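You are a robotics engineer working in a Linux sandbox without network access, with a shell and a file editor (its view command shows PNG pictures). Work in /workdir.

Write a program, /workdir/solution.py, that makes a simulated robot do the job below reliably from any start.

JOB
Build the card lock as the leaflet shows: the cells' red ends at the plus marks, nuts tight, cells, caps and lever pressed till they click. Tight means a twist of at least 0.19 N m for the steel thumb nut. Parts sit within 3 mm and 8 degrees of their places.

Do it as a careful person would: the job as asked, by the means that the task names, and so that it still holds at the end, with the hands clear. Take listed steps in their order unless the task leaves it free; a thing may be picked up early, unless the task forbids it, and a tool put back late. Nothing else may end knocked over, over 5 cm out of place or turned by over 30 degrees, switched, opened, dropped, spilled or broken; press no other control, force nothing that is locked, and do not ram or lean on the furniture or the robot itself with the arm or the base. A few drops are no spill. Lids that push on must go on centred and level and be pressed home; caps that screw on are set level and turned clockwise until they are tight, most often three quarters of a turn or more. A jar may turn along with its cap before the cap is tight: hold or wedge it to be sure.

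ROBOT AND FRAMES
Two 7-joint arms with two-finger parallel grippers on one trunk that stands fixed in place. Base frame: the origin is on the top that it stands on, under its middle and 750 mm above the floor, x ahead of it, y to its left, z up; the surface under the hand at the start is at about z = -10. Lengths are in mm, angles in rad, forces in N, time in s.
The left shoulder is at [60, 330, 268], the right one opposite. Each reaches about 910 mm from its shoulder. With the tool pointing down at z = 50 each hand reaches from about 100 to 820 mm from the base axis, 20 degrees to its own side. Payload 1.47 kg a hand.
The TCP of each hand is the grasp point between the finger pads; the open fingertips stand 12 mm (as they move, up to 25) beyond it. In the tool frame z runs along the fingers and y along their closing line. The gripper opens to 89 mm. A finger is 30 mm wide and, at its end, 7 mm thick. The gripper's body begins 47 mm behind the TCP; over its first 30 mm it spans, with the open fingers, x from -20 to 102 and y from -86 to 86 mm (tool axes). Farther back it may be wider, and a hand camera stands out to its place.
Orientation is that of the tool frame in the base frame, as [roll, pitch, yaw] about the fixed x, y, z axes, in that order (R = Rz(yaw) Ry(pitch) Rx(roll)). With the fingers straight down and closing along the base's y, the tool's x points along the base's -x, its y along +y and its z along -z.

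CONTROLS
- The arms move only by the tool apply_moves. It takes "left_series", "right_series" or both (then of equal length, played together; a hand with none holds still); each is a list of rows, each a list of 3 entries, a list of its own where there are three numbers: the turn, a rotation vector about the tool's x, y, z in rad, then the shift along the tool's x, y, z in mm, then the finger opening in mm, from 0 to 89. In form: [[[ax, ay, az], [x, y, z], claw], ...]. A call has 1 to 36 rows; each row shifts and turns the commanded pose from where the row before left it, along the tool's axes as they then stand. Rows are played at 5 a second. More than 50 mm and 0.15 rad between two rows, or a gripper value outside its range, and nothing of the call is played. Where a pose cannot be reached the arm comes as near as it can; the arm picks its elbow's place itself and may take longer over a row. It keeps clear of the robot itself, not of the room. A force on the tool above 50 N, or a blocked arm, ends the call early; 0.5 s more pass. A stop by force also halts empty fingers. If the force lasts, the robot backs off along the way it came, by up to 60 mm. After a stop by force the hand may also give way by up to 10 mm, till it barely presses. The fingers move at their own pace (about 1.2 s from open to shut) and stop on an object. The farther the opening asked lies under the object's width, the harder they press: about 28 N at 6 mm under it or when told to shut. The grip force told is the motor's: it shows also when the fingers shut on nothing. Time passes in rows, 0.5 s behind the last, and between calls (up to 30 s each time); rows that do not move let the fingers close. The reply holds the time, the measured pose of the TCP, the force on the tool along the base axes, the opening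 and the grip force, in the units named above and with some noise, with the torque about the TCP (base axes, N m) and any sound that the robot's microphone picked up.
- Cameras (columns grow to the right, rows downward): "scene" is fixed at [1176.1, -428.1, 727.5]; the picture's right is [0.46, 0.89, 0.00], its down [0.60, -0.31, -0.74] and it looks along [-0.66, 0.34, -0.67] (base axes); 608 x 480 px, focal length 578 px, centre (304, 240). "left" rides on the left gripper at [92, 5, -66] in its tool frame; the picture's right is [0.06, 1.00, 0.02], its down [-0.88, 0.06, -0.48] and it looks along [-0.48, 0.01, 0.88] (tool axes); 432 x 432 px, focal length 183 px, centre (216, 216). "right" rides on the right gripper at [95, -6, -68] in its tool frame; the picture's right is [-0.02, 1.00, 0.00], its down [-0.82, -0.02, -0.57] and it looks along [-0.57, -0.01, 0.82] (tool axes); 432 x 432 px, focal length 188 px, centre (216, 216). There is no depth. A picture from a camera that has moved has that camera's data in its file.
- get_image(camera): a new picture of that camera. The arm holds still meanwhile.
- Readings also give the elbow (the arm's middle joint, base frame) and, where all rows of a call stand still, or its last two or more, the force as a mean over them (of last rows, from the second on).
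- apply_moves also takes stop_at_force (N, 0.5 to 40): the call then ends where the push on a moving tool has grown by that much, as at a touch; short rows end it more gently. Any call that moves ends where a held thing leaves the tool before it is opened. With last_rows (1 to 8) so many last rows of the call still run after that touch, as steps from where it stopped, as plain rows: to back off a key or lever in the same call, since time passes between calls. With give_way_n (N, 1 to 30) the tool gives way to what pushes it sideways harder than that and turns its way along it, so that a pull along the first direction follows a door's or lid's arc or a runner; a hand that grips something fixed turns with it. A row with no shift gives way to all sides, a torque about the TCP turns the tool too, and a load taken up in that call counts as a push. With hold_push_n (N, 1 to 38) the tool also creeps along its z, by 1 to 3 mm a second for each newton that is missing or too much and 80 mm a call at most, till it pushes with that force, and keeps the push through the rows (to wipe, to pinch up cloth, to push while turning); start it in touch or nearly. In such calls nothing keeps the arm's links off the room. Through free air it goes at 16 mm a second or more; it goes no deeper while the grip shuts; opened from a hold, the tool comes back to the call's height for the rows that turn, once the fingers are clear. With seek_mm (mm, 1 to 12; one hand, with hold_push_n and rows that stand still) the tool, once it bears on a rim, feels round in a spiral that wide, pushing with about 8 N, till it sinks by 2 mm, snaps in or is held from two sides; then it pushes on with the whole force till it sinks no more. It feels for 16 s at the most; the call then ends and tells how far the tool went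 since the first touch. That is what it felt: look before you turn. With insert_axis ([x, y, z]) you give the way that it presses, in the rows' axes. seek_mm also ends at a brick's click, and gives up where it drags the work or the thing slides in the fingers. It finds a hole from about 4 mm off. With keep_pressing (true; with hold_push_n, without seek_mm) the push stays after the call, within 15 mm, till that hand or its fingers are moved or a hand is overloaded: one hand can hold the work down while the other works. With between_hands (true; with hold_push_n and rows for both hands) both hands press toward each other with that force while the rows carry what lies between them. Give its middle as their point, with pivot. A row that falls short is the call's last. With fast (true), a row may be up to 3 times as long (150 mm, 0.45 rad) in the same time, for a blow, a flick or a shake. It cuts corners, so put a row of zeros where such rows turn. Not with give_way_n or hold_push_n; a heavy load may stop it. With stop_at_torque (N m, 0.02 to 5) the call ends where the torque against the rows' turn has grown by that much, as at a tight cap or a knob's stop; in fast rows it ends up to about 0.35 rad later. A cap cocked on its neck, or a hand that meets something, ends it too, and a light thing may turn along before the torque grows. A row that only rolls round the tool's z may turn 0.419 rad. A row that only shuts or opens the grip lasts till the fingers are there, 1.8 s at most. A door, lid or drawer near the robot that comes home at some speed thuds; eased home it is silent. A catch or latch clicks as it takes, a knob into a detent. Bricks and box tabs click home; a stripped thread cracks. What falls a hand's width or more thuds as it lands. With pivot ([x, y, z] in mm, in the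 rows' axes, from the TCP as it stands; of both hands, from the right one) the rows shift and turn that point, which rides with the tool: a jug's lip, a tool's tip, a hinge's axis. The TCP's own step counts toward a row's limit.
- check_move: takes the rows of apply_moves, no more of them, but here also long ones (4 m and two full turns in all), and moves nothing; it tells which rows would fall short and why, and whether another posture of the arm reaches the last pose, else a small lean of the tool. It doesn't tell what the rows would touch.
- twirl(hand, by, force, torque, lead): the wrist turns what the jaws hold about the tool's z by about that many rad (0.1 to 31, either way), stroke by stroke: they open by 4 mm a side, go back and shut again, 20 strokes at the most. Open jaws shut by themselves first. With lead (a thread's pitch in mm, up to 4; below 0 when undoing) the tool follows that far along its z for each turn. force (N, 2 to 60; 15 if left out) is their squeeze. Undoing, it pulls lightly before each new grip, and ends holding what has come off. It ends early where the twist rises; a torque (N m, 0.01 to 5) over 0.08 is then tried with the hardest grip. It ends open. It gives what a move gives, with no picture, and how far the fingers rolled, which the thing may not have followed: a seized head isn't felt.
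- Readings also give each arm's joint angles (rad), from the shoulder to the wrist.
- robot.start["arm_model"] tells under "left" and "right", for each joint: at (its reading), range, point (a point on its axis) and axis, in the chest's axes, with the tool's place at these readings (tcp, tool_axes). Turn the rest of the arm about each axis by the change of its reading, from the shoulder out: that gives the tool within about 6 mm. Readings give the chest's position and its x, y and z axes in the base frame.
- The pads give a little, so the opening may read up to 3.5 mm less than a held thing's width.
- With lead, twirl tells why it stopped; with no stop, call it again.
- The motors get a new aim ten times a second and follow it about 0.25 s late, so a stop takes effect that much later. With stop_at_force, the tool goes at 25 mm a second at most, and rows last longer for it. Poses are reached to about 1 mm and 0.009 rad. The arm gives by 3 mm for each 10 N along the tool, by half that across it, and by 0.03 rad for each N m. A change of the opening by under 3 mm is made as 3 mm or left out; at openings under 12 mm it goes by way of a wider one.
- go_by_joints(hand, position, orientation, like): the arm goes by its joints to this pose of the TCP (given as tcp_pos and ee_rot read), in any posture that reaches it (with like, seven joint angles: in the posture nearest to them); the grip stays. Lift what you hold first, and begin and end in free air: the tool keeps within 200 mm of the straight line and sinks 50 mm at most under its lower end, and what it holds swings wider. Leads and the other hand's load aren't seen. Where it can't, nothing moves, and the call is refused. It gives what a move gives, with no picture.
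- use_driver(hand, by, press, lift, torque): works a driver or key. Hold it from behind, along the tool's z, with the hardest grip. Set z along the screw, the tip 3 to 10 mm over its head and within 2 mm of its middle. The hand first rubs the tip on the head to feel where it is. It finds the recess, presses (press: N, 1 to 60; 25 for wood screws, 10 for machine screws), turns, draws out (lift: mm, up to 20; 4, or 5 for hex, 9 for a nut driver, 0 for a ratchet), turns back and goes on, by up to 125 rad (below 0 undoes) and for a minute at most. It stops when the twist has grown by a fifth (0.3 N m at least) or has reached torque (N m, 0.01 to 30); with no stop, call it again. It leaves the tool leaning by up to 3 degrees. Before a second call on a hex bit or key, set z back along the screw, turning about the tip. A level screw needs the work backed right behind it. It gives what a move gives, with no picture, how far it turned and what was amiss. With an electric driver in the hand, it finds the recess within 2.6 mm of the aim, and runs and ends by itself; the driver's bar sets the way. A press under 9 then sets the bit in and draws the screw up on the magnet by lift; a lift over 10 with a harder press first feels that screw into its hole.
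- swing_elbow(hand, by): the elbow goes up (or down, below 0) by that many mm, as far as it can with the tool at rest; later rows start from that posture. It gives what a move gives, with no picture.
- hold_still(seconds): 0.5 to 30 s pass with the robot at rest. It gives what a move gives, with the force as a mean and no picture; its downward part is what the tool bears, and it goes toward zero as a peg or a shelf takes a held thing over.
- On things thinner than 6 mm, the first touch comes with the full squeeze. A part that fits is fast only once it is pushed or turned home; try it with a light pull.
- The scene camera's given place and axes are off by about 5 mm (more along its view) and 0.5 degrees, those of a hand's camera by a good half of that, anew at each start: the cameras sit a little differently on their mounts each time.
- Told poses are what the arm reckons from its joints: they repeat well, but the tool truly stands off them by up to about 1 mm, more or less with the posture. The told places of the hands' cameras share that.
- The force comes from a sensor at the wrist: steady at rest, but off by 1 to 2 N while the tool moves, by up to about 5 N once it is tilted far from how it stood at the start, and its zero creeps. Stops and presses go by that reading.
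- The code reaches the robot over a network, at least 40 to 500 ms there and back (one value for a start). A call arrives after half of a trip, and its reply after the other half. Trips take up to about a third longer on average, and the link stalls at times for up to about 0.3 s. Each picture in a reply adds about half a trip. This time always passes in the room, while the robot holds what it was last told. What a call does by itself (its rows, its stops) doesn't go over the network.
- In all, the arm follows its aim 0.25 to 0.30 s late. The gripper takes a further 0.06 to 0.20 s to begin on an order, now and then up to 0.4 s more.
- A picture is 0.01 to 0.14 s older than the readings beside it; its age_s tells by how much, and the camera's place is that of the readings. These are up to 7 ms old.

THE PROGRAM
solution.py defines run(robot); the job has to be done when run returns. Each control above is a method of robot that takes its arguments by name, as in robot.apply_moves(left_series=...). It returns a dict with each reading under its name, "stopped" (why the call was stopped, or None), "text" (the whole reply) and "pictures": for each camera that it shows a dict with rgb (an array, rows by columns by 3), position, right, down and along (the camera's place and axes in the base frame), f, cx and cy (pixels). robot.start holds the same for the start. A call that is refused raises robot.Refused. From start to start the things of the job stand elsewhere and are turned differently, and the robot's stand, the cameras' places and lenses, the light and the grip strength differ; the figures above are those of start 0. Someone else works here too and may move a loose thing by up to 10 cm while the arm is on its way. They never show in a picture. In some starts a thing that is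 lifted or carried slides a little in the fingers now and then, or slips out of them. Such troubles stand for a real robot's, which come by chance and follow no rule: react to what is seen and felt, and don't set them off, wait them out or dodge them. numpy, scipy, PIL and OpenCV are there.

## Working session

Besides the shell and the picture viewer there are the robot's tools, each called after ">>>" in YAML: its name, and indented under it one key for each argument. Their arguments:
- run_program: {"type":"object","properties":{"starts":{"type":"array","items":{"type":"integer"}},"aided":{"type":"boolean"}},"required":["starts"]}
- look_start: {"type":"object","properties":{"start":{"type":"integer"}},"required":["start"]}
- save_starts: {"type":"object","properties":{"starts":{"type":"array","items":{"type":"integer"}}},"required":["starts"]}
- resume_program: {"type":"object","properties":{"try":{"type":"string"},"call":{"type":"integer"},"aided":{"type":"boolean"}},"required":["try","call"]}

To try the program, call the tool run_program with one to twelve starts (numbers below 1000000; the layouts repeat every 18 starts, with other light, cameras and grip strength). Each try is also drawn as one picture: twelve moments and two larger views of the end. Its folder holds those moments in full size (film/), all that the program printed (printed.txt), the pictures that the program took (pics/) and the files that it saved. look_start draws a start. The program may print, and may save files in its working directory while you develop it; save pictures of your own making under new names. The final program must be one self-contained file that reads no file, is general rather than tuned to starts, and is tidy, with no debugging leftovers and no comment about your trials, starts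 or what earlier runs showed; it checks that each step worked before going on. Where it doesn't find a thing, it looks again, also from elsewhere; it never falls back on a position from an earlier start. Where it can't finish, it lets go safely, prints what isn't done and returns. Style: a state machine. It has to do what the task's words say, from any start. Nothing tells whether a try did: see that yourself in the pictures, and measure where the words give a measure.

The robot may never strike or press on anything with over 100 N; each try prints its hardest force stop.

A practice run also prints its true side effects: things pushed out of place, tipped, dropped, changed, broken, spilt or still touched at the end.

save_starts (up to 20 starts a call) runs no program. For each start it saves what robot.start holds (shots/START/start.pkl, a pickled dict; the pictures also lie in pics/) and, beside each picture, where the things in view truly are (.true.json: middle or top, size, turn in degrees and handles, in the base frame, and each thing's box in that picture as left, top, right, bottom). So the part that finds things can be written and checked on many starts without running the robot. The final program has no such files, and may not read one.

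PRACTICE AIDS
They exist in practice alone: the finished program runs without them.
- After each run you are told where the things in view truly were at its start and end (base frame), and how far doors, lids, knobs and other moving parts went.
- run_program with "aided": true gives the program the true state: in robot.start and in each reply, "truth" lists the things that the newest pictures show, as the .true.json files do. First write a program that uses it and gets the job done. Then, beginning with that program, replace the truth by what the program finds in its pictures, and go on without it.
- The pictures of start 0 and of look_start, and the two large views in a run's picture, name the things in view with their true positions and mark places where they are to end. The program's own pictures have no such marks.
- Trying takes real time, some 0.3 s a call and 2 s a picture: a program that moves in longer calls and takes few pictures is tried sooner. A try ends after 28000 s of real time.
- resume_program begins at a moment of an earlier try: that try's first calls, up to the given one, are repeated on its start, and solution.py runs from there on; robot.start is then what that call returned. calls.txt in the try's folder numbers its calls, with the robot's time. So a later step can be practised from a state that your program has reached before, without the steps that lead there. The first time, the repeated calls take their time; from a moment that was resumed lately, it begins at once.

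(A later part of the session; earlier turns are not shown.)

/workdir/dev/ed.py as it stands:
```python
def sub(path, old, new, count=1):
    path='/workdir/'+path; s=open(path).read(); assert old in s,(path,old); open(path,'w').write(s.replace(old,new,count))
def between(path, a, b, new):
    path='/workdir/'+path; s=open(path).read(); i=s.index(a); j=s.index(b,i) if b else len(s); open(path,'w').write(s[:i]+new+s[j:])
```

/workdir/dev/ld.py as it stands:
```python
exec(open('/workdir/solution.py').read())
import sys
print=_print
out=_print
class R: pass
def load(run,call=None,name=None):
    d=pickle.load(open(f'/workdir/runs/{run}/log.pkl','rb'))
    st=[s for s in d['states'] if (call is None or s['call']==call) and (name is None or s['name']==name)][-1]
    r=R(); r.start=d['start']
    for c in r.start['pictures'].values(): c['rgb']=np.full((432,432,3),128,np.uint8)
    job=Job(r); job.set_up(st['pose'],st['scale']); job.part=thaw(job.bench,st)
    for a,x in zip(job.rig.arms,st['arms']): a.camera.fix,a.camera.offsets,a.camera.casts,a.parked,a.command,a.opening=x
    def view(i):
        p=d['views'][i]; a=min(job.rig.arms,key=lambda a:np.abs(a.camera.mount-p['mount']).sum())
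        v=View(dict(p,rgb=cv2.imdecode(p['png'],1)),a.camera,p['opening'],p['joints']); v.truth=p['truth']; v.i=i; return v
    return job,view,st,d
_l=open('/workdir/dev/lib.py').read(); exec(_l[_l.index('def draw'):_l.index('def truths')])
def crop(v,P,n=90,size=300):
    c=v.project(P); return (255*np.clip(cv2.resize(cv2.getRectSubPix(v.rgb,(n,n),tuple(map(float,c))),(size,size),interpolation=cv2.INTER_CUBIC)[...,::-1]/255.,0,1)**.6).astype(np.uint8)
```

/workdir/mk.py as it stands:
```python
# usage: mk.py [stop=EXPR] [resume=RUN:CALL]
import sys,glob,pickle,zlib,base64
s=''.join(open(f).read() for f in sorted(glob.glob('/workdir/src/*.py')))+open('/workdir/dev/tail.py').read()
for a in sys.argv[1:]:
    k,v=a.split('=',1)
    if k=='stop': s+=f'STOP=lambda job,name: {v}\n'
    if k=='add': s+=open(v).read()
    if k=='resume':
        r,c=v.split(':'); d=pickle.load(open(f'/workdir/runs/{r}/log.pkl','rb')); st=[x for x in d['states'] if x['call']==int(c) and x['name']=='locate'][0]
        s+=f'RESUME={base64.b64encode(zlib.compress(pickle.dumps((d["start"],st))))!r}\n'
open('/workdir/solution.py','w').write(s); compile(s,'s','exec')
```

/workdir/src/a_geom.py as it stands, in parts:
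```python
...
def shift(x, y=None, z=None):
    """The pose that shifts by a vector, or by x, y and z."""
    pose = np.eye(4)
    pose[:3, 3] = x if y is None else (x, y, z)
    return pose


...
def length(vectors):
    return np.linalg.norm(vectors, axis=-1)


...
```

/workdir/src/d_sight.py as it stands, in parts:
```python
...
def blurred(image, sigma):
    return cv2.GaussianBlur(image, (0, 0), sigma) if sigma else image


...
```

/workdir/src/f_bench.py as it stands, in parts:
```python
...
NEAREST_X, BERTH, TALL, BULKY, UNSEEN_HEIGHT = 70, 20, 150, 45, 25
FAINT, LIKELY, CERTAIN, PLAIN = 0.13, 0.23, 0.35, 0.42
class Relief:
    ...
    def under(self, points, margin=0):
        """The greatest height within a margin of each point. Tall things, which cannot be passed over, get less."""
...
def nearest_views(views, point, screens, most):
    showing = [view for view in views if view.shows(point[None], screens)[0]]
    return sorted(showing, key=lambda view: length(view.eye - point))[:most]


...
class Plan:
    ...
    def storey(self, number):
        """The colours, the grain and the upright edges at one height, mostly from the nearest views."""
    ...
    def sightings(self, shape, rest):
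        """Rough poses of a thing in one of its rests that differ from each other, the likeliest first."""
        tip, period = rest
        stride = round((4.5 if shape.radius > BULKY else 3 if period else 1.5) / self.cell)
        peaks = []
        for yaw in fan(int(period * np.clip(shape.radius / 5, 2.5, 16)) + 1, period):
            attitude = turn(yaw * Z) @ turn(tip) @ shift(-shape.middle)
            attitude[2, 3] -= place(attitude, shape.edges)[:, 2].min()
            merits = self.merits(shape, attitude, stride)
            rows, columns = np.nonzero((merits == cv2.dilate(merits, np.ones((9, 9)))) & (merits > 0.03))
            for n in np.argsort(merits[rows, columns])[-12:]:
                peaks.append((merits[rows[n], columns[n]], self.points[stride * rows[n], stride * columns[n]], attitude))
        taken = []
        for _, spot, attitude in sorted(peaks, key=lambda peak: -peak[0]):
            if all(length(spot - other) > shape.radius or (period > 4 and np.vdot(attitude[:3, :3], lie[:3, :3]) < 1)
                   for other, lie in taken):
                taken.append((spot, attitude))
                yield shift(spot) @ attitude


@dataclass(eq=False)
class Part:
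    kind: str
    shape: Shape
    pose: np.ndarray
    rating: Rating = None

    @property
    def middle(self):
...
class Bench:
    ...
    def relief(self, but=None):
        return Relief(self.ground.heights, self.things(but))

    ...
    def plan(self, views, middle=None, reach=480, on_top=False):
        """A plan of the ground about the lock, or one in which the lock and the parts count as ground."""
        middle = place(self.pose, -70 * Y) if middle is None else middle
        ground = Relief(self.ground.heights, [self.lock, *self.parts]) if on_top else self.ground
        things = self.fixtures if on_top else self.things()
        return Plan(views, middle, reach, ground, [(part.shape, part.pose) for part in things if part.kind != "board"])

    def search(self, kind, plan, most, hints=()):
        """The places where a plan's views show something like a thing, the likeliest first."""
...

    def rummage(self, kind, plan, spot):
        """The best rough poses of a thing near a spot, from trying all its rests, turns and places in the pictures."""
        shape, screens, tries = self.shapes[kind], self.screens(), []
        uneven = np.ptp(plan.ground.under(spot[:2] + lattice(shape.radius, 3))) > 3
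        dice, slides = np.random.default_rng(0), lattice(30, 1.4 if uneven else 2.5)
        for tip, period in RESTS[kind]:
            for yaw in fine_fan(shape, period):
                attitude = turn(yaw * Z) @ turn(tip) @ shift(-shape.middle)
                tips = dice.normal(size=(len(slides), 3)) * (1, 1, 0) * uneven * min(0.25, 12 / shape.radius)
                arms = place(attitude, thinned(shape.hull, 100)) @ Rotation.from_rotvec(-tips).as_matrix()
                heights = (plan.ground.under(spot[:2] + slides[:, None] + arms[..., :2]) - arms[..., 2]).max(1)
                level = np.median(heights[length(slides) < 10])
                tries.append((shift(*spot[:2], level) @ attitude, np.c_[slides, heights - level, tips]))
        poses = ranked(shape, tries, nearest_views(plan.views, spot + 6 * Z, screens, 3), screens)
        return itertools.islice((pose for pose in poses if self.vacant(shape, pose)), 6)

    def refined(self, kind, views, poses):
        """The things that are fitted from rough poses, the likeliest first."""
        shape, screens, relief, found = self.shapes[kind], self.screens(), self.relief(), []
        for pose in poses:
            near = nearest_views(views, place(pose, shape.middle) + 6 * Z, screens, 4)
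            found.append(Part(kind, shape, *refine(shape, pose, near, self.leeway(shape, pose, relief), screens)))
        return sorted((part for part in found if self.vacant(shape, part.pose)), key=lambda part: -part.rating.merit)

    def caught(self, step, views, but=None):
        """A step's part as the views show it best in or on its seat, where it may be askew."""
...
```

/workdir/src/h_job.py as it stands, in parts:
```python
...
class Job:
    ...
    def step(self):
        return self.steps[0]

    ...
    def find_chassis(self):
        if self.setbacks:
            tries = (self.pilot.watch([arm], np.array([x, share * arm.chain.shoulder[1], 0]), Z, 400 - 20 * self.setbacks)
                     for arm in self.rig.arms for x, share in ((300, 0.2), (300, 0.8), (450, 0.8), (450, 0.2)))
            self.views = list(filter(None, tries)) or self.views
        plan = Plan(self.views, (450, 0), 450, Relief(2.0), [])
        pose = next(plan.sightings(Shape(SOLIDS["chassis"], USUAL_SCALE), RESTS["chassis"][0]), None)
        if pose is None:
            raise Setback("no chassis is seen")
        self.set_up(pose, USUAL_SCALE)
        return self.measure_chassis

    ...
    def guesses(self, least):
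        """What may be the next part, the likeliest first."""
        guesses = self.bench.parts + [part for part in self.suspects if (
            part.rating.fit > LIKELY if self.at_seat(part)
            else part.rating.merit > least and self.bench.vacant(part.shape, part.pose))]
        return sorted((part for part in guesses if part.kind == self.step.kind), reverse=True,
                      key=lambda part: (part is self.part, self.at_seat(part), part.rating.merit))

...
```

```bash
cd /workdir; export OMP_NUM_THREADS=1; cat > v/t2.py <<'E'
exec(open('/workdir/dev/ld.py').read())
def oddities(plan,relief):
    G=[np.float32(plan.storey(n)[...,3:5]) for n in range(4)]; busy=sum(blurred(length(g),5)-length(blurred(g,5)) for g in G)/4
    free=relief.under(plan.points,12)<plan.ground.heights.max()+1
    rows,cols=np.nonzero((busy==cv2.dilate(busy,np.ones((21,21))))&free&(busy>.02))
    o=np.argsort(-busy[rows,cols]); return plan.points[rows[o],cols[o]]
for run in sys.argv[1:]:
  job,view,st,d=load(run,None,'end'); S=d['states']
  for n,s in enumerate(S):
    if s['name']!='take_stock': continue
    job,view,st,_=load(run,s['call'],'take_stock'); b=job.bench
    V=[view(i) for i in range(S[n-1]['nview'],s['nview'])]
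    job2,_,_,_=load(run,s['call'],'locate'); b.parts=[p for p in job2.bench.parts if p.kind!='nut']
    P=np.array(min((t['centre'] for v in V for t in v.truth if 'nut' in t['name']),key=lambda c:c[2])); plan=b.plan(V)
    t=time.time(); o=[]
    for spot in oddities(plan,b.relief())[:15]:
        f=b.refined('nut',V,b.rummage('nut',plan,spot))[:1]
        if f: o.append((round(f[0].rating.merit,2),round(length(f[0].middle-P))))
    print(run,s['call'],[(float(a),b) for a,b in o],round(time.time()-t),flush=True)
E
(python v/t2.py 034_start49 > v/o1 2>&1 &  python v/t2.py 031_start31 026_start13 034_start47 > v/o2 2>&1; wait); cat v/o1 v/o2
```

```text
034_start49 123 [(0.26, 5), (0.55, 122), (0.21, 679), (0.23, 516), (0.27, 663), (0.15, 165), (0.17, 189), (0.33, 816), (0.28, 1), (0.08, 467), (0.15, 434), (0.58, 122), (0.15, 345), (0.14, 624), (0.18, 290)] 37
034_start49 834 [(0.28, 623), (0.26, 604), (0.21, 670), (0.11, 234), (0.32, 1), (0.21, 525), (0.26, 137), (0.13, 188), (0.2, 528), (0.17, 179), (0.15, 215), (0.16, 246), (0.06, 453), (0.08, 316), (0.07, 332)] 31
034_start49 975 [(0.28, 624), (0.14, 600), (0.2, 200), (0.07, 224), (0.18, 521), (0.17, 649), (0.3, 526), (0.09, 187), (0.11, 213), (0.28, 518), (0.12, 244), (0.04, 342), (0.11, 199), (0.26, 5), (0.34, 1)] 28
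031_start31 118 [(0.33, 1), (0.57, 122), (0.36, 847), (0.19, 204), (0.11, 666), (0.08, 169), (0.02, 756), (0.09, 185), (0.08, 759), (0.07, 757), (0.2, 546), (0.13, 654), (0.03, 778), (0.08, 761), (0.04, 780)] 33
026_start13 126 [(0.31, 1), (0.26, 137), (0.52, 122), (0.31, 1), (0.16, 674), (0.22, 504), (0.25, 664), (0.21, 201), (0.21, 364), (0.14, 613), (0.1, 447), (0.07, 753), (0.2, 254), (-0.01, 656), (0.22, 281)] 38
026_start13 774 [(0.32, 1), (0.12, 165), (0.16, 507), (0.09, 265), (0.12, 147), (0.11, 264), (0.18, 624), (0.18, 662), (0.17, 196), (0.19, 274), (0.17, 241), (0.14, 322), (0.07, 411), (0.06, 315)] 27
026_start13 954 [(0.31, 518), (0.35, 1), (0.12, 349), (0.21, 170), (0.14, 181), (0.18, 624), (0.35, 1), (0.18, 198), (0.16, 270), (0.26, 491), (0.04, 454), (0.2, 181), (0.18, 186), (0.11, 224), (0.16, 186)] 30
034_start47 101 [(0.54, 1), (0.42, 178), (0.21, 142), (0.21, 240), (0.09, 694), (0.15, 691), (0.09, 308), (0.09, 378), (0.12, 469), (0.22, 174), (0.2, 184), (-0.03, 194), (0.03, 182), (-0.2, 497), (0.04, 116)] 37
```

```bash
cd /workdir; export OMP_NUM_THREADS=1; cat > v/e.py <<'E'
exec(open('/workdir/dev/ed.py').read())
sub('/workdir/src/f_bench.py','''                yield shift(spot) @ attitude

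''','''                yield shift(spot) @ attitude

    def oddities(self, relief):
        """Free spots where edges run many ways, as they do at a small thing of any colour; the oddest first."""
        grains = [np.float32(self.storey(number)[..., 3:5]) for number in range(4)]
        oddness = np.mean([blurred(length(lines), 5) - length(blurred(lines, 5)) for lines in grains], axis=0)
        free = relief.under(self.points, 12) < self.ground.heights.max() + 1
        peaks = (oddness == cv2.dilate(oddness, np.ones((21, 21)))) & free & (oddness > 0.02)
        return self.points[peaks][np.argsort(-oddness[peaks])]

''')
sub('/workdir/src/f_bench.py','''    def rummage(self, kind, plan, spot):''','''    def comb(self, kind, plan):
        """What is most like a thing at each of the odd spots of a plan."""
        return [part for spot in plan.oddities(self.relief())[:15]
                for part in self.refined(kind, plan.views, self.rummage(kind, plan, spot))[:1]]

    def rummage(self, kind, plan, spot):''')
sub('/workdir/src/h_job.py','''        if self.setbacks:
            self.suspects += bench.search(self.step.kind, bench.plan(self.views, on_top=True), 6)
            self.suspects.append(bench.caught(self.step, nearest_views(self.views, self.seat_middle, (), 4)))
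        return self.locate
''','''        return self.search_further if self.setbacks else self.locate

    def search_further(self):
        """Seeks the next part where it is easily missed: on other things, askew in its seat or on a like ground."""
        bench, kind = self.bench, self.step.kind
        self.suspects += bench.search(kind, bench.plan(self.views, on_top=True), 6)
        self.suspects.append(bench.caught(self.step, nearest_views(self.views, self.seat_middle, (), 4)))
        if bench.shapes[kind].radius < BULKY and all(part.rating.merit < PLAIN for part in self.guesses(LIKELY)):
            self.suspects += bench.comb(kind, bench.plan(self.views))
        return self.locate
''')
E
python v/e.py; python mk.py; grep -nE '\b(log|note|enter|heard|missed|drift|held)\(' src/*.py | cut -c1-170; awk 'length>120{print FILENAME": "FNR": "length}' src/*.py
```

```text
src/d_sight.py:47:    levels = np.log(image + 20)
src/d_sight.py:67:    tints = np.log(pixels[(pixels.min(1) > 50) & (pixels.max(1) < 250)])
src/d_sight.py:81:    levels = np.log(image + 100).astype(np.float32)
src/e_arm.py:183:        missed(self, miss)
src/f_bench.py:327:            log("track", spread, (inverse(lock.pose) @ pose)[:2, 3], rotvec(inverse(lock.pose) @ pose)[2] * 57.3, tries[-1][0])
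src/f_bench.py:348:            log("plus", reds)
src/f_bench.py:373:            if not step.fastening and rating.share > 0.3: log("piece", step.kind, rating)
src/g_pilot.py:100:            else: log("course blocked", np.flatnonzero(needs > CEILING), len(needs))
src/g_pilot.py:111:                drift(arm)
src/h_job.py:23:    shades = np.log(sample(view.rgb, view.project(spots)[None]).mean(2) + 20)
src/h_job.py:74:            enter(self, state)
src/h_job.py:177:        log("chassis", pose[:3, 3], scale, len(views), rate(shape, pose, views), rate(shape, pose @ turn(HALF * Z), views))
src/h_job.py:184:        log("chassis", self.bench.pose[:3, 3], self.bench.scale, rate(self.bench.lock.shape, self.bench.pose, views), *[arm.camera.offsets * 1000 for arm
src/h_job.py:221:                note(self, "found", part)
src/h_job.py:244:            note(self, f"close {round(100 * sureness)}", part)
src/h_job.py:276:        if length(off[:3, 3]) < 25: log("SEAT", part.kind, off[:3, 3], askew * 57.3, part.rating, self.fast)
src/h_job.py:303:            log(poses[0][:3, 3] if poses else 0, np.array(costs))
src/h_job.py:332:                log("grasp", errand, grasp.arm.side, f"{grasp.cost:.2f} tilt {tilt(tool):.2f}/{tilt(grasp.goal @ grasp.tool):.2f}", place(grasp.tool, fin
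src/h_job.py:345:        log("pregrasp", (part.pose - grasp.start)[:3, 3], rate(part.shape, part.pose, [view], screens))
src/h_job.py:353:        log("left", left, "width", arm.width - grasp.width, arm.reading("grip_force"), arm.reading("ft_force"))
src/h_job.py:394:        held(self, view, kept, slid, merits)
src/h_job.py:445:        log("land", spot * (1, 1, 57.3), "->", off, rotvec(self.part.pose @ inverse(goal)) * 57.3, arm.reading("ft_force"))
src/h_job.py:498:                log("push", push, (self.arm.pose - self.arm.aim)[:3, 3], rotvec(self.arm.pose @ inverse(self.arm.aim)) * 57.3, self.arm.reading("ft_force
src/h_job.py:518:        log("touch", (arm.pose - home)[:3, 3], arm.reading("ft_force"))
src/h_job.py:533:            log("twirl", (arm.pose - home)[:3, 3], rotvec(inverse(home) @ arm.pose), arm.width - width, heard(self) if stopped else "")
src/h_job.py:552:        note(self, "seat0", part)
src/h_job.py:556:            note(self, "seat1", part)
src/c_kit.py: 38: 124
src/f_bench.py: 148: 121
src/f_bench.py: 206: 133
src/f_bench.py: 313: 129
src/f_bench.py: 327: 127
src/f_bench.py: 339: 122
src/f_bench.py: 340: 125
src/f_bench.py: 347: 123
src/g_pilot.py: 7: 121
src/g_pilot.py: 231: 124
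src/g_pilot.py: 284: 122
src/h_job.py: 149: 122
src/h_job.py: 165: 121
src/h_job.py: 177: 123
src/h_job.py: 184: 172
src/h_job.py: 302: 123
src/h_job.py: 332: 270
src/h_job.py: 445: 123
src/h_job.py: 498: 169
src/h_job.py: 533: 135Traceback (most recent call last):
  File "/workdir/v/e.py", line 2, in <module>
    sub('/workdir/src/f_bench.py','''                yield shift(spot) @ attitude
    ~~~^^^^^^^^^^^^^^^^^^^^^^^^^^^^^^^^^^^^^^^^^^^^^^^^^^^^^^^^^^^^^^^^^^^^^^^^^^
    
    
    ...<9 lines>...
    
    
    ''')
    ^^^^
  File "<string>", line 2, in sub
FileNotFoundError: [Errno 2] No such file or directory: '/workdir//workdir/src/f_bench.py'
```

```bash
cd /workdir; cat src/a_geom.py src/e_arm.py
```

```text
"""Builds the card lock that the leaflet shows, with two arms and their hand cameras.

Lengths are in mm, angles in rad, forces in N. A pose is a 4 x 4 matrix.
"""
import bisect
import collections
import contextlib
import functools
import itertools
from dataclasses import dataclass, field

import cv2
import numpy as np
from scipy import ndimage
from scipy.spatial.transform import Rotation

# ---------------------------------------------------------------------------
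# Poses
# ---------------------------------------------------------------------------

X, Y, Z = np.eye(3)
ORIGIN = np.zeros(3)


def shift(x, y=None, z=None):
    """The pose that shifts by a vector, or by x, y and z."""
    pose = np.eye(4)
    pose[:3, 3] = x if y is None else (x, y, z)
    return pose


def turn(vector):
    """The pose that turns by a rotation vector."""
    pose = np.eye(4)
    pose[:3, :3] = cv2.Rodrigues(np.asarray(vector, float))[0]
    return pose


def frame(x, y, z, origin):
    pose = np.eye(4)
    pose[:3] = np.column_stack([x, y, z, origin])
    return pose


def inverse(pose):
    return frame(*pose[:3, :3], -pose[:3, :3].T @ pose[:3, 3])


def place(pose, points):
    """Points given in the pose's frame, as seen from outside it."""
    return np.asarray(points, float) @ pose[:3, :3].T + pose[:3, 3]


def rotvec(pose):
    return Rotation.from_matrix(pose[:3, :3]).as_rotvec()


def leaning(pose):
    """How far the pose's z stands off the vertical."""
    return np.arccos(np.clip(pose[2, 2], -1, 1))


def swing(pose, vector, about=None):
    """The pose turned by an outer rotation vector about a point, by default its own origin."""
    about = pose[:3, 3] if about is None else about
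    return shift(about) @ turn(vector) @ shift(-about) @ pose


def length(vectors):
    return np.linalg.norm(vectors, axis=-1)


def unit(vectors):
    return vectors / np.maximum(length(vectors), 1e-9)[..., None]


def arc(a, b):
    """The rotation vector that takes direction a to direction b the shortest way."""
    axis = np.cross(a, b)
    if length(axis) < 1e-9:
        return ORIGIN if a @ b > 0 else np.pi * across(a)[0]
    return unit(axis) * np.arctan2(length(axis), a @ b)


def across(axis):
    """Two unit vectors square to an axis and to each other."""
    first = unit(np.cross(axis, X if abs(axis[0]) < 0.8 else Y))
    return first, np.cross(axis, first)


def spaced(low, high, step):
    """The middles of equal pieces, each about a step long, between two values."""
    count = max(1, round((high - low) / step))
    return low + (np.arange(count) + 0.5) * (high - low) / count


def fan(count, whole=2 * np.pi):
    return np.arange(count) * whole / count


def thinned(rows, most):
    """At most so many of the rows, evenly picked."""
    if len(rows) <= most:
        return rows
    return rows[np.sort((np.arange(most) * 0.618034 % 1 * len(rows)).astype(int))]


def lattice(reach, step):
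    """The points of a square grid that lie within a circle."""
    line = np.arange(-int(reach / step), int(reach / step) + 1) * step
    points = np.array(list(itertools.product(line, line)), float)
    return points[length(points) <= reach + step / 2]


def ramp(values, zero, one):
    return np.clip((values - zero) / (one - zero), 0, 1)


# ---------------------------------------------------------------------------
# The arms
# ---------------------------------------------------------------------------

WIDE_OPEN = 89.0
MOST_ROWS, ROW_SHIFT, ROW_TURN = 36, 45.0, 0.14
DOWNWARD = turn(np.pi * Y)


class Setback(Exception):
    """A step did not come off."""


class Rig:
    """The robot, its newest readings, and how many clicks it has heard."""

    def __init__(self, robot):
        self.robot = robot
        self.reply = robot.start
        self.clicks = 0
        self.arms = [Arm(self, side) for side in ("left", "right")]

    def call(self, control, **arguments):
        self.reply = getattr(self.robot, control)(**arguments)
        self.clicks += any(sound in str(self.reply.get("heard")) for sound in ("snap", "click"))
        return self.reply

    def other(self, arm):
        return self.arms[1 - self.arms.index(arm)]


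def rows_needed(start, goal, step=ROW_SHIFT):
    change = inverse(start) @ goal
    return max(length(change[:3, 3]) / step, length(rotvec(change)) / ROW_TURN)


class Chain:
    """An arm's joints. The upper arm is never rolled, which keeps the elbow on top."""

    def __init__(self, start, side):
        model = start["arm_model"][side]
        chest = frame(*start["chest axes"], start["chest position"])
        self.rest, self.limits = np.array(model["at"]), np.array(model["range"])
        self.points = place(chest, model["point"])
        self.axes = unit(np.array(model["axis"]) @ chest[:3, :3].T)
        tool = chest @ frame(*model["tool_axes"], model["tcp"])
        self.tool = shift(tool[:3, 3]) @ turn(rotvec(tool))
        self.shoulder = self.points[0]

    def forward(self, angles):
        """The tool's pose, and a point and the axis of each joint."""
        pose, points, axes = np.eye(4), [], []
        for point, axis, angle in zip(self.points, self.axes, angles - self.rest):
            points.append(pose[:3, :3] @ point + pose[:3, 3])
            axes.append(pose[:3, :3] @ axis)
            step = turn(axis * angle)
            step[:3, 3] = point - step[:3, :3] @ point
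            pose = pose @ step
        return pose @ self.tool, np.array(points), np.array(axes)

    def sweep(self, first, last):
        """The tool's poses, about a row apart, as the joints swing evenly from one posture to another."""
        rough = [self.forward(angles)[0] for angles in np.linspace(first, last, 13)]
        rows = np.cumsum([0] + [rows_needed(*pair) + 1e-6 for pair in itertools.pairwise(rough)])
        shares = np.interp(np.linspace(0, rows[-1], int(1.1 * rows[-1]) + 2), rows, np.linspace(0, 1, len(rows)))
        return [self.forward(first + share * (last - first))[0] for share in shares]

    def solve(self, goal, margin=0.06):
        """The joint angles that reach a pose, or None."""
        wrist = place(goal @ inverse(self.tool), self.points[6]) - self.shoulder
        angles = np.array([np.arctan2(wrist[1], wrist[0]) * self.axes[0, 2], 0, 0, 2, 0, 1.2, 0])
        tool, _, axes = self.forward(angles)
        angles[6] = rotvec(goal @ inverse(tool)) @ axes[6]
        for _ in range(30):
            tool, points, axes = self.forward(angles)
            error = np.r_[(goal[:3, 3] - tool[:3, 3]) / 300, rotvec(goal @ inverse(tool))]
            if np.abs(error).max() < 3e-4:
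                angles[6] = (angles[6] + np.pi) % (2 * np.pi) - np.pi
                inside = (angles > self.limits[:, 0] + margin) & (angles < self.limits[:, 1] - margin)
                return angles if inside.all() else None
            rates = np.c_[np.cross(axes, tool[:3, 3] - points) / 300, axes].T
            rates[:, 2] = 0
            step = rates.T @ np.linalg.solve(rates @ rates.T + 1e-4 * np.eye(6), error)
            angles = angles + step * min(1, 0.5 / np.abs(step).max())
        return None


class Arm:
    """One arm with its gripper and camera.

    Its pose and its aim are where the told pose and the command truly lie. Its hold is the pose of
    its load in the tool's frame.
    """

    def __init__(self, rig, side):
        self.rig, self.side = rig, side
        self.chain = Chain(rig.robot.start, side)
        self.command = self.told
        self.opening = min(WIDE_OPEN, max(0.0, self.width))
        self.camera = Camera(rig.robot.start["pictures"][side], self.told)
        self.parked = False
        self.load = self.hold = None

    def reading(self, name):
        return np.array(self.rig.reply[f"{self.side}_{name}"], float)

    @property
    def told(self):
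        return shift(self.reading("tcp_pos")) @ turn(Rotation.from_euler("xyz", self.reading("ee_rot")).as_rotvec())

    @property
    def joints(self):
        return self.chain.forward(self.reading("joint angles"))[1:]

    @property
    def pose(self):
        return bend(self.joints, self.camera.offsets) @ self.told

    @property
    def aim(self):
        return bend(self.joints, self.camera.offsets) @ self.command

    @aim.setter
    def aim(self, pose):
        self.command = inverse(bend(self.joints, self.camera.offsets)) @ pose

    @property
    def width(self):
        return float(self.reading("grip_width"))

    @property
    def twisted(self):
        """Whether the upper arm has rolled far from the postures that the chain plans with."""
        return abs(self.reading("joint angles")[2]) > 1

    def view(self, reply):
        return View(reply["pictures"][self.side], self.camera, self.width, self.joints)

    def look(self):
        return self.view(self.rig.robot.get_image(camera=self.side))

    def rows(self, way, step=ROW_SHIFT):
        """The rows that lead from the aim straight to each pose of a way in turn."""
        rows = []
        for start, goal in itertools.pairwise((self.aim, *way)):
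            change, count = inverse(start) @ goal, int(rows_needed(start, goal, step)) + 1
            twist = rotvec(change) / count
            rows += [[twist.tolist(), (change[:3, 3] @ turn(twist * n)[:3, :3] / count).tolist(), self.opening]
                     for n in range(count)]
        return rows

    def still(self, count):
        return [[[0, 0, 0], [0, 0, 0], self.opening]] * count

    def play(self, rows, **options):
        """Plays rows; tells why they were stopped, if they were."""
        for first in range(0, len(rows), MOST_ROWS):
            series = {f"{self.side}_series": rows[first:first + MOST_ROWS]}
            reply = self.rig.call("apply_moves", **series, **options)
            if reply["stopped"] or "a touch" in reply["text"]:
                break
        return self.rig.reply["stopped"]

    def rehearse(self, *way):
        """What the robot says of a way through some poses."""
        numbers = np.linspace(0, len(way) - 2, min(len(way), MOST_ROWS) - 1).round().astype(int)
        poses = [self.aim, *[way[n] for n in numbers], way[-1]]
        changes = [inverse(start) @ goal for start, goal in itertools.pairwise(poses)]
        rows = [[rotvec(change).tolist(), change[:3, 3].tolist(), self.opening] for change in changes]
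        return self.rig.robot.check_move(**{f"{self.side}_series": rows})["text"]

    def reaches(self, *way):
        return "fall short" not in self.rehearse(*way)

    def has_room_at(self, pose):
        return "no clear posture" not in self.rehearse(pose)

    def follow(self, *way, step=ROW_SHIFT):
        """Goes through poses in free air. Where the tool ends up tells a little about where it was aimed."""
        rows, self.aim = self.rows(way, step), way[-1]
        stopped = self.play(rows + self.still(1))
        miss = inverse(self.command) @ self.told
        missed(self, miss)
        if stopped or length(miss[:3, 3]) > 12:
            self.command = self.told
            raise Setback(f"the {self.side} hand did not arrive: {stopped or 'it fell short'}")
        trust = 0.2 + 0.8 * ramp(length(miss[:3, 3]), 1, 4)
        self.command = self.command @ shift(trust * miss[:3, 3]) @ turn(trust * rotvec(miss))

    def feel(self, way, force, step=1.5, lean=False):
        """Shifts by a vector, or till the tool touches something, on which it may lean by one more row.

        Tells how much of the way is left.
        """
        goal = shift(way) @ self.aim
        rows, self.aim = self.rows([goal], step), goal
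        stopped = self.play(rows, stop_at_force=force, **({"last_rows": 1} if lean else {}))
        left = (goal - self.pose)[:3, 3] @ unit(way)
        leans = "a touch" in self.rig.reply["text"]
        if stopped or leans:
            self.aim = shift((leans * step - left) * unit(way)) @ self.aim
        return left

    def roll_to(self, goal):
        """Rolls briskly about the fingers to a pose that lies close by."""
        roll = rotvec(inverse(self.aim) @ goal)[2]
        self.aim = self.aim @ turn(roll * Z)
        self.play([[[0, 0, roll / 4], [0, 0, 0], self.opening]] * 4 + self.rows([goal]))
        self.aim = goal

    def back_off(self, distance=30.0):
        """Draws the tool back along its fingers after a call that has moved the aim by itself."""
        self.play([[[0, 0, 0], [0, 0, -distance / 3], self.opening]] * 3 + self.still(1))
        self.aim = self.pose

    def grip(self, opening):
        opening = float(np.clip(opening, 0, WIDE_OPEN))
        if abs(opening - self.opening) > 1:
            self.opening = opening
            if self.play(self.still(1)):
                self.command = self.told

    def raise_elbow(self):
        """Swings the elbow back to the top if it has strayed."""
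        if abs(np.sin(self.reading("joint angles")[1:3]).prod()) > 0.25:
            with contextlib.suppress(self.rig.robot.Refused):
                self.rig.call("swing_elbow", hand=self.side, by=200)

    def jump(self, goal, angles):
        """Goes to a pose by the joints, in the posture nearest to some angles."""
        orientation = Rotation.from_matrix(goal[:3, :3]).as_euler("xyz")
        self.rig.call("go_by_joints", hand=self.side, position=goal[:3, 3].tolist(),
                      orientation=orientation.tolist(), like=angles.tolist())
        self.aim = self.pose
```

```bash
cd /workdir; export OMP_NUM_THREADS=1; sed -i "s#'/workdir/src/#'src/#" v/e.py; python v/e.py; python mk.py; awk 'length>120{print FILENAME":"FNR": "$0}' src/*.py | grep -v 'log('; cat src/g_pilot.py; which pyflakes pylint flake8; python -c "import pyflakes"
```

```text
src/c_kit.py:38:             *[box((8.2, 0, 7), (4.8, 21.2, 14), "wood").moved(shift(HOLDERS["spindle"]) @ turn(yaw * Z)) for yaw in fan(4)],
src/f_bench.py:148:                 peaks.append((merits[rows[n], columns[n]], self.points[stride * rows[n], stride * columns[n]], attitude))
src/f_bench.py:214:         self.shunned.append(Part("room", Shape([rod(ORIGIN, -Z, 50, 2 * part.shape.radius, "steel")]), shift(*part.middle[:2], top)))
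src/f_bench.py:326:         return max(found, key=lambda part: (part.pose[2, 3] > seat[2, 3] - 2.5, part.rating.fit * min(1, 2 * part.rating.share)))
src/f_bench.py:352:         guesses = (pose for pose in plan.sightings(lock.shape, RESTS["chassis"][0]) if pose[:3, 0] @ lock.pose[:3, 0] > 0)
src/f_bench.py:353:         return any(self.track(views, shift((lock.pose - guess)[2, 3] * Z) @ guess) for guess in itertools.islice(guesses, 2))
src/f_bench.py:360:             reds = sum(sample(view.layer("red"), view.project(marks)[None])[0] * view.shows(marks).all() for view in views)
src/g_pilot.py:7: ATTITUDES = [turn(yaw * Z) @ DOWNWARD @ turn(lean) for yaw in fan(12) for lean in np.c_[lattice(0.6, 0.3), np.zeros(21)]]
src/g_pilot.py:231:         hull, contacts = (place(inverse(jaws), each) for each in (shape.hull, place(pose, surface(-size / 2, size / 2, 2))))
src/g_pilot.py:284:             arms = [arm for arm in self.pilot.rig.arms if tilt(tool) < self.most_tilt and self.pilot.may_reach(arm, tool)]
src/h_job.py:149:             tries = (self.pilot.watch([arm], np.array([x, share * arm.chain.shoulder[1], 0]), Z, 400 - 20 * self.setbacks)
src/h_job.py:165:             for yaw, slant, lean in ((-0.5, 0.35, 0), (-1.8, 0, 0.4), (-3.1, 0.6, -0.3), (-4.5, 0.3, 0), (-5.7, 0, 0.4)):
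src/h_job.py:308:             costs = [next((grasp.cost for grasp in planner.grasps(planner.source(pose), seats)), np.inf) for pose in poses]
# ---------------------------------------------------------------------------
# Ways among the things
# ---------------------------------------------------------------------------

CEILING = 420
WRIST = -247 * Z
ATTITUDES = [turn(yaw * Z) @ DOWNWARD @ turn(lean) for yaw in fan(12) for lean in np.c_[lattice(0.6, 0.3), np.zeros(21)]]


def surface(low, high, step):
    lines = [np.linspace(a, b, int((b - a) / step) + 2) for a, b in zip(low, high)]
    points = np.stack(np.meshgrid(*lines), -1).reshape(-1, 3)
    return points[((points == low) | (points == high)).any(1)]


@functools.lru_cache
def hand_points(opening):
    """Points on the fingers' ends, and on the rest of the hand."""
    boxes = hand_boxes(opening)
    ends = boxes[:, 1, 2] > -20 + fingertip(opening)
    return (np.vstack([surface(*corner, 3.5) for corner in boxes[ends]]),
            np.vstack([surface(*corner, 11) for corner in boxes[~ends]]))


def body_points(arm):
    """Points on an arm's hand and its load."""
    hand = np.vstack(hand_points(round(arm.width)))[::2]
    return np.vstack([hand, place(arm.hold, thinned(arm.load.shape.hull, 400))]) if arm.load else hand


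def clearance(relief, tool, opening, margin=1):
    """How far the hand could sink before it touches anything."""
    fingers, rest = hand_points(round(opening))
    return min(relief.headroom(place(tool, fingers), margin), relief.headroom(place(tool, rest), 8) - 5)


def tilt(tool):
    return np.pi - leaning(tool)


def raised(pose, level):
    return shift(max(0.0, level - pose[2, 3]) * Z) @ pose


def bearing(azimuth, slant):
    return np.array([np.cos(azimuth) * np.sin(slant), np.sin(azimuth) * np.sin(slant), np.cos(slant)])


class Pilot:
    """Takes the hands from place to place, one at a time, while the other waits aside."""

    def __init__(self, rig, bench):
        self.rig, self.bench = rig, bench

    def nearest_arms(self, point):
        return sorted(self.rig.arms, key=lambda arm: length(arm.chain.shoulder - point) + 100 * arm.parked)

    def may_reach(self, arm, tool):
        """Whether the wrist would be neither too far off nor too near a shoulder."""
        wrist = place(tool, WRIST)
        return (length(wrist - arm.chain.shoulder) < 730
                and all(length((wrist - each.chain.shoulder)[:2]) > 195 for each in self.rig.arms))

    def posture(self, arm, tool):
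        return arm.chain.solve(tool) if self.may_reach(arm, tool) else None

    def may_roll(self, arm, tool, roll):
        """Whether the wrist can roll so far from a pose in one go."""
        ends = [self.posture(arm, tool @ turn(share * roll * Z)) for share in (-0.2, 1.2)]
        return all(angles is not None for angles in ends) and np.abs(ends[1] - ends[0]).max() < np.pi

    def courses(self, arm, goal):
        """Ways from the hand to a goal that heed the joints but not the things: with the wrist going straight,
        as the joints would swing, and by way of a spot where there is room to turn."""
        first = arm.chain.solve(arm.aim, 0)
        sweep = arm.chain.sweep(arm.reading("joint angles") if first is None else first, arm.chain.solve(goal))
        sweep = [arm.aim, *sweep[1:-1], goal]
        start, end = place(arm.aim, WRIST), place(goal, WRIST)
        roomy = np.array([360, arm.chain.shoulder[1] / 3, (start[2] + end[2]) / 2])

        def strung(tools, a, b):
            return [shift(spot - place(tool, WRIST)) @ tool for tool, spot in zip(tools, np.linspace(a, b, len(tools)))]

        def slide(tool, a, b):
            return strung([tool] * (int(length(b - a) / ROW_SHIFT) + 2), a, b)

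        yield strung(sweep, start, end)
        yield sweep
        yield slide(arm.aim, start, roomy) + strung(sweep[1:-1], roomy, roomy) + slide(goal, roomy, end)

    def routes(self, arm, goal):
        """The courses, each raised to an arch on which the hand and its load pass over all things."""
        relief, body = self.bench.skyline(but=arm.load), body_points(arm)
        for course in self.courses(arm, goal):
            needs = [tool[2, 3] + max(0, 12 - relief.headroom(place(tool, body), BERTH)) for tool in course]
            needs = ndimage.maximum_filter1d(needs, 3)
            levels = np.minimum(np.maximum.accumulate(needs), np.maximum.accumulate(needs[::-1])[::-1])
            if levels.max() < CEILING:
                yield [raised(tool, level) for tool, level in zip(course, levels)]
            else: log("course blocked", np.flatnonzero(needs > CEILING), len(needs))

    def cross(self, arm, goal):
        """Goes up, across and down to a pose; tells whether there was a way."""
        for way in self.routes(arm, goal):
            if arm.reaches(*way, goal):
                arm.parked = False
                for leg, step in ((way[:1], 30), (way[1:], 20 if arm.load else ROW_SHIFT), ([goal], 12)):
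                    if rows_needed(arm.aim, leg[-1]) > 0.04:
                        arm.follow(*leg, step=step)
                        arm.raise_elbow()
                drift(arm)
                return True
        return False

    def get_clear(self, arm):
        """Where the robot itself keeps a hand from rising straight, it rises on a slant; tells whether it did."""
        if arm.reaches(shift(100 * Z) @ arm.aim):
            return False
        relief, body = self.bench.relief(but=arm.load), body_points(arm)
        roomy = np.array([360, arm.chain.shoulder[1] / 3, 400]) - arm.aim[:3, 3]
        righting = arc(-arm.aim[:3, 2], unit(roomy))
        for aside, share, yaw in itertools.product((0, 70), (1, 0.5, 0), fan(8)):
            way = [shift(n * (100 * Z + aside * bearing(yaw, QUARTER))) @ swing(arm.aim, n * share * righting)
                   for n in np.linspace(0, 1, 9)]
            rooms = [relief.headroom(place(tool, body), 4) for tool in way]
            if (aside or not yaw) and min(rooms[1:]) > min(rooms[0], 8) and arm.reaches(*way[1:]):
                arm.follow(*way[1:])
                return True
        return False

    def travel(self, arm, goal):
        """Crosses to a pose, if need be after getting clear or untwisting the arm; tells whether there was a way."""
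        if self.posture(arm, goal) is None:
            return False
        self.park(self.rig.other(arm))
        if self.cross(arm, goal) or self.get_clear(arm) and self.cross(arm, goal):
            return True
        if not arm.twisted:
            return False
        self.park(arm)
        return self.cross(arm, goal)

    def park(self, arm):
        """Takes a hand aside, where its arm has room to untwist."""
        if not arm.parked:
            side = np.sign(arm.chain.shoulder[1])
            rest = shift(arm.chain.shoulder + (190, side * 250, 60)) @ turn((np.pi + 0.9 * side) * Z) @ DOWNWARD
            if not (self.cross(arm, rest) or self.get_clear(arm) and self.cross(arm, rest)):
                arm.follow(raised(arm.aim, 200))
            if arm.twisted or rows_needed(arm.aim, rest) > 1:
                arm.jump(rest, arm.chain.solve(rest))
            arm.parked = True

    def watch(self, arms, target, direction, distance, aslant=0.6):
        """A view of a point from a direction, looking at most so much aslant, or None if no hand gets there."""
        relief = self.bench.skyline(floor=UNSEEN_HEIGHT - 10)
        body = np.vstack(hand_points(WIDE_OPEN))
        for farther, arm in itertools.product((0, 30, 70), arms):
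            eye, mount = target + (distance + farther) * direction, arm.camera.mount
            options = []
            for attitude in ATTITUDES:
                tool = shift(eye) @ attitude @ shift(-mount[:3, 3])
                seen = place(inverse(tool @ mount), target)
                off_centre = length(seen[:2] / max(seen[2], 1) + (0, 0.25))
                if off_centre < aslant and relief.headroom(place(tool, body), BERTH) > 14:
                    options.append((off_centre + tilt(tool) + 0.4 * length(rotvec(inverse(arm.aim) @ tool)), tool))
            options = (tool for _, tool in sorted(options, key=lambda option: option[0]))
            for tool in itertools.islice((tool for tool in options if self.posture(arm, tool) is not None), 3):
                if self.travel(arm, tool):
                    arm.grip(WIDE_OPEN)
                    return arm.look()
        return None

    def circle(self, arms, target, distance, screens=(), count=3):
        """Views of a point from several sides."""
        heading = np.arctan2(arms[0].aim[1, 0], arms[0].aim[0, 0])
        views = []
        for azimuth, slant in ((1.7, 0.5), (-1.7, 0.5), (0, 0.6), (3.1, 0.4), (0.9, 0.6), (-0.9, 0.6), (0, 0)):
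            direction = bearing(heading + azimuth, slant)
            ray = np.array([target + 8 * Z, target + distance * direction])
            rays = [(shape, place(inverse(pose), ray)) for shape, pose in screens]
            if len(views) < count and not any(shape.hides(ray[:1], ray[1])[0] for shape, ray in rays):
                views += filter(None, [self.watch(arms, target, direction, distance)])
        return views


# ---------------------------------------------------------------------------
# Grasps
# ---------------------------------------------------------------------------

MOST_TILT = 1.42
DEPTHS = np.arange(-6, 8.1, 0.5)


@dataclass
class Grasp:
    """A way to take a part from a start to a goal, with the tool's pose on it and the jaws' openings."""
    cost: float
    arm: Arm
    tool: np.ndarray
    width: float
    opening: float
    release: float
    start: np.ndarray
    goal: np.ndarray


def twins(kind):
    return [turn(yaw * Z) for yaw in fan(TWINS[kind])]


@dataclass(eq=False)
class Pinch:
    """The jaws' frame on a part, its width there, and for each depth of the fingertips the cost of
    how little they hold. Jaws that come on askew leave it open just how they hold the part."""
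    jaws: np.ndarray
    width: float
    costs: np.ndarray
    askew: bool

    def tool(self, depth):
        return self.jaws @ shift((depth - fingertip(self.width)) * Z)


@functools.lru_cache
def pinches(kind, shape):
    found = []
    for (pose, size), flip, pitch in itertools.product(PINCHES[kind], fan(2 if TWINS[kind] == 1 else 1), fan(40)):
        pose, size = shift((shape.scale - 1) * pose[:3, 3]) @ pose, np.multiply(size, shape.scale)
        jaws = pose @ turn(flip * Z) @ turn(pitch * Y)
        hull, contacts = (place(inverse(jaws), each) for each in (shape.hull, place(pose, surface(-size / 2, size / 2, 2))))
        proud = hull[np.abs(hull[:, 1]) > size[1] / 2 + 1]
        for aside in (0, 5, -5, 9, -9):
            bites, fouls = (np.minimum(15 - np.abs(each[:, :1] - aside), DEPTHS - each[:, 2:]).max(0, initial=-9)
                            for each in (contacts, proud))
            costs = np.where((bites > 2.4) & (fouls < -1.5), 3 / np.clip(bites, 1, 14) + abs(aside) / 15, np.inf)
            if costs.min() < np.inf:
                found += [Pinch(jaws @ shift(aside * X) @ turn(roll * X), size[1], costs + 4 * abs(roll), roll != 0)
                          for roll in ((0,) if kind == "lever" else (0, 0.2, -0.2))]
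    return found


class Reach:
    """How well the hands can pinch a part at any of some poses.

    Each of the gaps is how much wider the jaws open, the margin that they keep, and a cost.
    """

    def __init__(self, pilot, relief, poses, gaps, most_tilt=MOST_TILT):
        self.pilot, self.relief, self.poses, self.gaps, self.most_tilt = pilot, relief, np.array(poses), gaps, most_tilt
        self.options = functools.cache(self.options)

    def least_tilt(self, pinch):
        return np.arccos(np.clip(-(self.poses[:, 2, :3] @ pinch.jaws[:3, 2]).min(), -1, 1))

    def deepest(self, pose, pinch, gap, margin):
        """The greatest depth of the fingertips at which the hand is clear, open or shut."""
        def blocked(depth):
            tool = pose @ pinch.tool(depth)
            return any(clearance(self.relief, tool, pinch.width + more, margin) < min(margin, 2)
                       for more in (2 * margin, gap))

        depths = DEPTHS[pinch.costs < np.inf]
        if any(map(blocked, (depths[0], -15, -30))):
            return -np.inf
        return depths[bisect.bisect(depths, False, lo=1, key=blocked) - 1]

    def strain(self, arm, tool):
        """The cost of the posture that an arm needs there and on its way out."""
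        cost = 0.0
        for pose in (tool, tool @ shift(-40 * Z), shift(60 * Z) @ tool):
            angles = self.pilot.posture(arm, pose)
            if angles is None:
                return np.inf
            cost = max(cost, 0.2 * (angles[3] - 1.8) ** 2 + ramp(angles[3], 2.6, 2.9) + ramp(abs(angles[6]), 2.6, 3)
                       + ramp(abs(angles[5]), 0.4, 0.1))
        return cost

    def options(self, pinch):
        """For each arm that can, and each depth, the cheapest way as (cost, number of the pose, opening)."""
        best = {}
        for number, pose in enumerate(self.poses):
            tool = pose @ pinch.tool(3)
            arms = [arm for arm in self.pilot.rig.arms if tilt(tool) < self.most_tilt and self.pilot.may_reach(arm, tool)]
            limits = [(self.deepest(pose, pinch, gap, margin), gap, cost) for gap, margin, cost in self.gaps if arms]
            for arm in arms if arms and max(limits)[0] > -np.inf else ():
                strain = self.strain(arm, tool) + 2 * tilt(tool)
                for limit, gap, cost in limits if strain < np.inf else ():
                    best[arm] = [min(old, (strain + cost, number, pinch.width + gap)) if depth <= limit else old
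                                 for depth, old in zip(DEPTHS, best.get(arm, itertools.repeat((np.inf, 0, 0))))]
        return best


class GraspPlanner:
    """Finds grasps with which a hand can take a part and also bring it to one of some poses.

    Its whim is a random cost, so that what has failed is not chosen over and over.
    """

    def __init__(self, pilot, part, whim):
        self.pilot, self.part, self.whim = pilot, part, whim
        self.relief = pilot.bench.relief(but=part)

    def source(self, pose):
        return Reach(self.pilot, self.relief, [pose @ twin for twin in twins(self.part.kind)],
                     ((18, 3, 0), (10, 2, 0.3), (6, 1, 0.9)))

    def target(self, poses, short, most_tilt=MOST_TILT):
        return Reach(self.pilot, self.relief, [shift(short * Z) @ pose for pose in poses],
                     ((8, 2, 0), (4, 2, 0.1), (4, 1, 0.4)), most_tilt)

    def grasps(self, source, target, exact=True):
        """The grasps, the cheapest first."""
        dice, bounds, found = np.random.default_rng(self.whim), [], []
        for pinch in pinches(self.part.kind, self.part.shape):
            tilts, whim = (source.least_tilt(pinch), target.least_tilt(pinch)), self.whim * dice.random()
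            if tilts[0] < source.most_tilt and tilts[1] < target.most_tilt and not (exact and pinch.askew):
                bounds.append((2 * tilts[0] + 3 * tilts[1] + pinch.costs.min() + whim, whim, pinch))
        for bound, whim, pinch in sorted(bounds, key=lambda each: each[0]):
            while found and found[0].cost <= bound:
                yield found.pop(0)
            if not all(reach.options(pinch) for reach in sorted((target, source), key=lambda reach: len(reach.poses))):
                continue
            picks, puts = source.options(pinch), target.options(pinch)
            for arm in (arm for arm in picks if arm in puts):
                costs = [bite + pick[0] + 1.5 * put[0] for bite, pick, put in zip(pinch.costs, picks[arm], puts[arm])]
                n = np.argmin(costs)
                if costs[n] < np.inf:
                    (_, start, opening), (_, goal, release) = picks[arm][n], puts[arm][n]
                    grasp = Grasp(costs[n] + whim, arm, pinch.tool(DEPTHS[n]), pinch.width, opening, release,
                                  source.poses[start], target.poses[goal])
                    bisect.insort(found, grasp, key=lambda each: each.cost)
        yield from found
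which: no pyflakes in (/usr/local/sbin:/usr/local/bin:/usr/sbin:/usr/bin:/sbin:/bin)
which: no pylint in (/usr/local/sbin:/usr/local/bin:/usr/sbin:/usr/bin:/sbin:/bin)
which: no flake8 in (/usr/local/sbin:/usr/local/bin:/usr/sbin:/usr/bin:/sbin:/bin)
Traceback (most recent call last):
  File "<string>", line 1, in <module>
    import pyflakes
ModuleNotFoundError: No module named 'pyflakes'
```

```bash
cd /workdir; grep -n "def comb\|def oddities\|def search_further" src/*.py; cat dev/ed.py; sed -n 30,42p src/c_kit.py
```

```text
src/f_bench.py:156:    def oddities(self, relief):
src/f_bench.py:287:    def comb(self, kind, plan):
src/h_job.py:211:    def search_further(self):
def sub(path, old, new, count=1):
    path='/workdir/'+path; s=open(path).read(); assert old in s,(path,old); open(path,'w').write(s.replace(old,new,count))
def between(path, a, b, new):
    path='/workdir/'+path; s=open(path).read(); i=s.index(a); j=s.index(b,i) if b else len(s); open(path,'w').write(s[:i]+new+s[j:])
        solids += [rod((x, 0, 33), Z, 23.5, 4.8, "steel"), rod((x, 0, 56.5), Z, 20.5, 2.9, "steel")]
    return solids


def board_solids():
    """The green board that the chassis is fixed on, with its wooden holders."""
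    return [box((0, -45.3, -6), (700, 330, 12), "green"), box((310, -135, 13.5), (12.2, 27.6, 27), "wood"),
            rod(HOLDERS["lever"], Z, 14, 5.2, "wood"), rod(HOLDERS["lens"], Z, 4, 12, "wood"),
            *[box((8.2, 0, 7), (4.8, 21.2, 14), "wood").moved(shift(HOLDERS["spindle"]) @ turn(yaw * Z)) for yaw in fan(4)],
            *[box((x, y + 9.8 * a, 1), (24, 4, 2), "wood") for x in (-300, -215) for y in (15, 75) for a in SIGNS]]


def rings(level, *paints):
```

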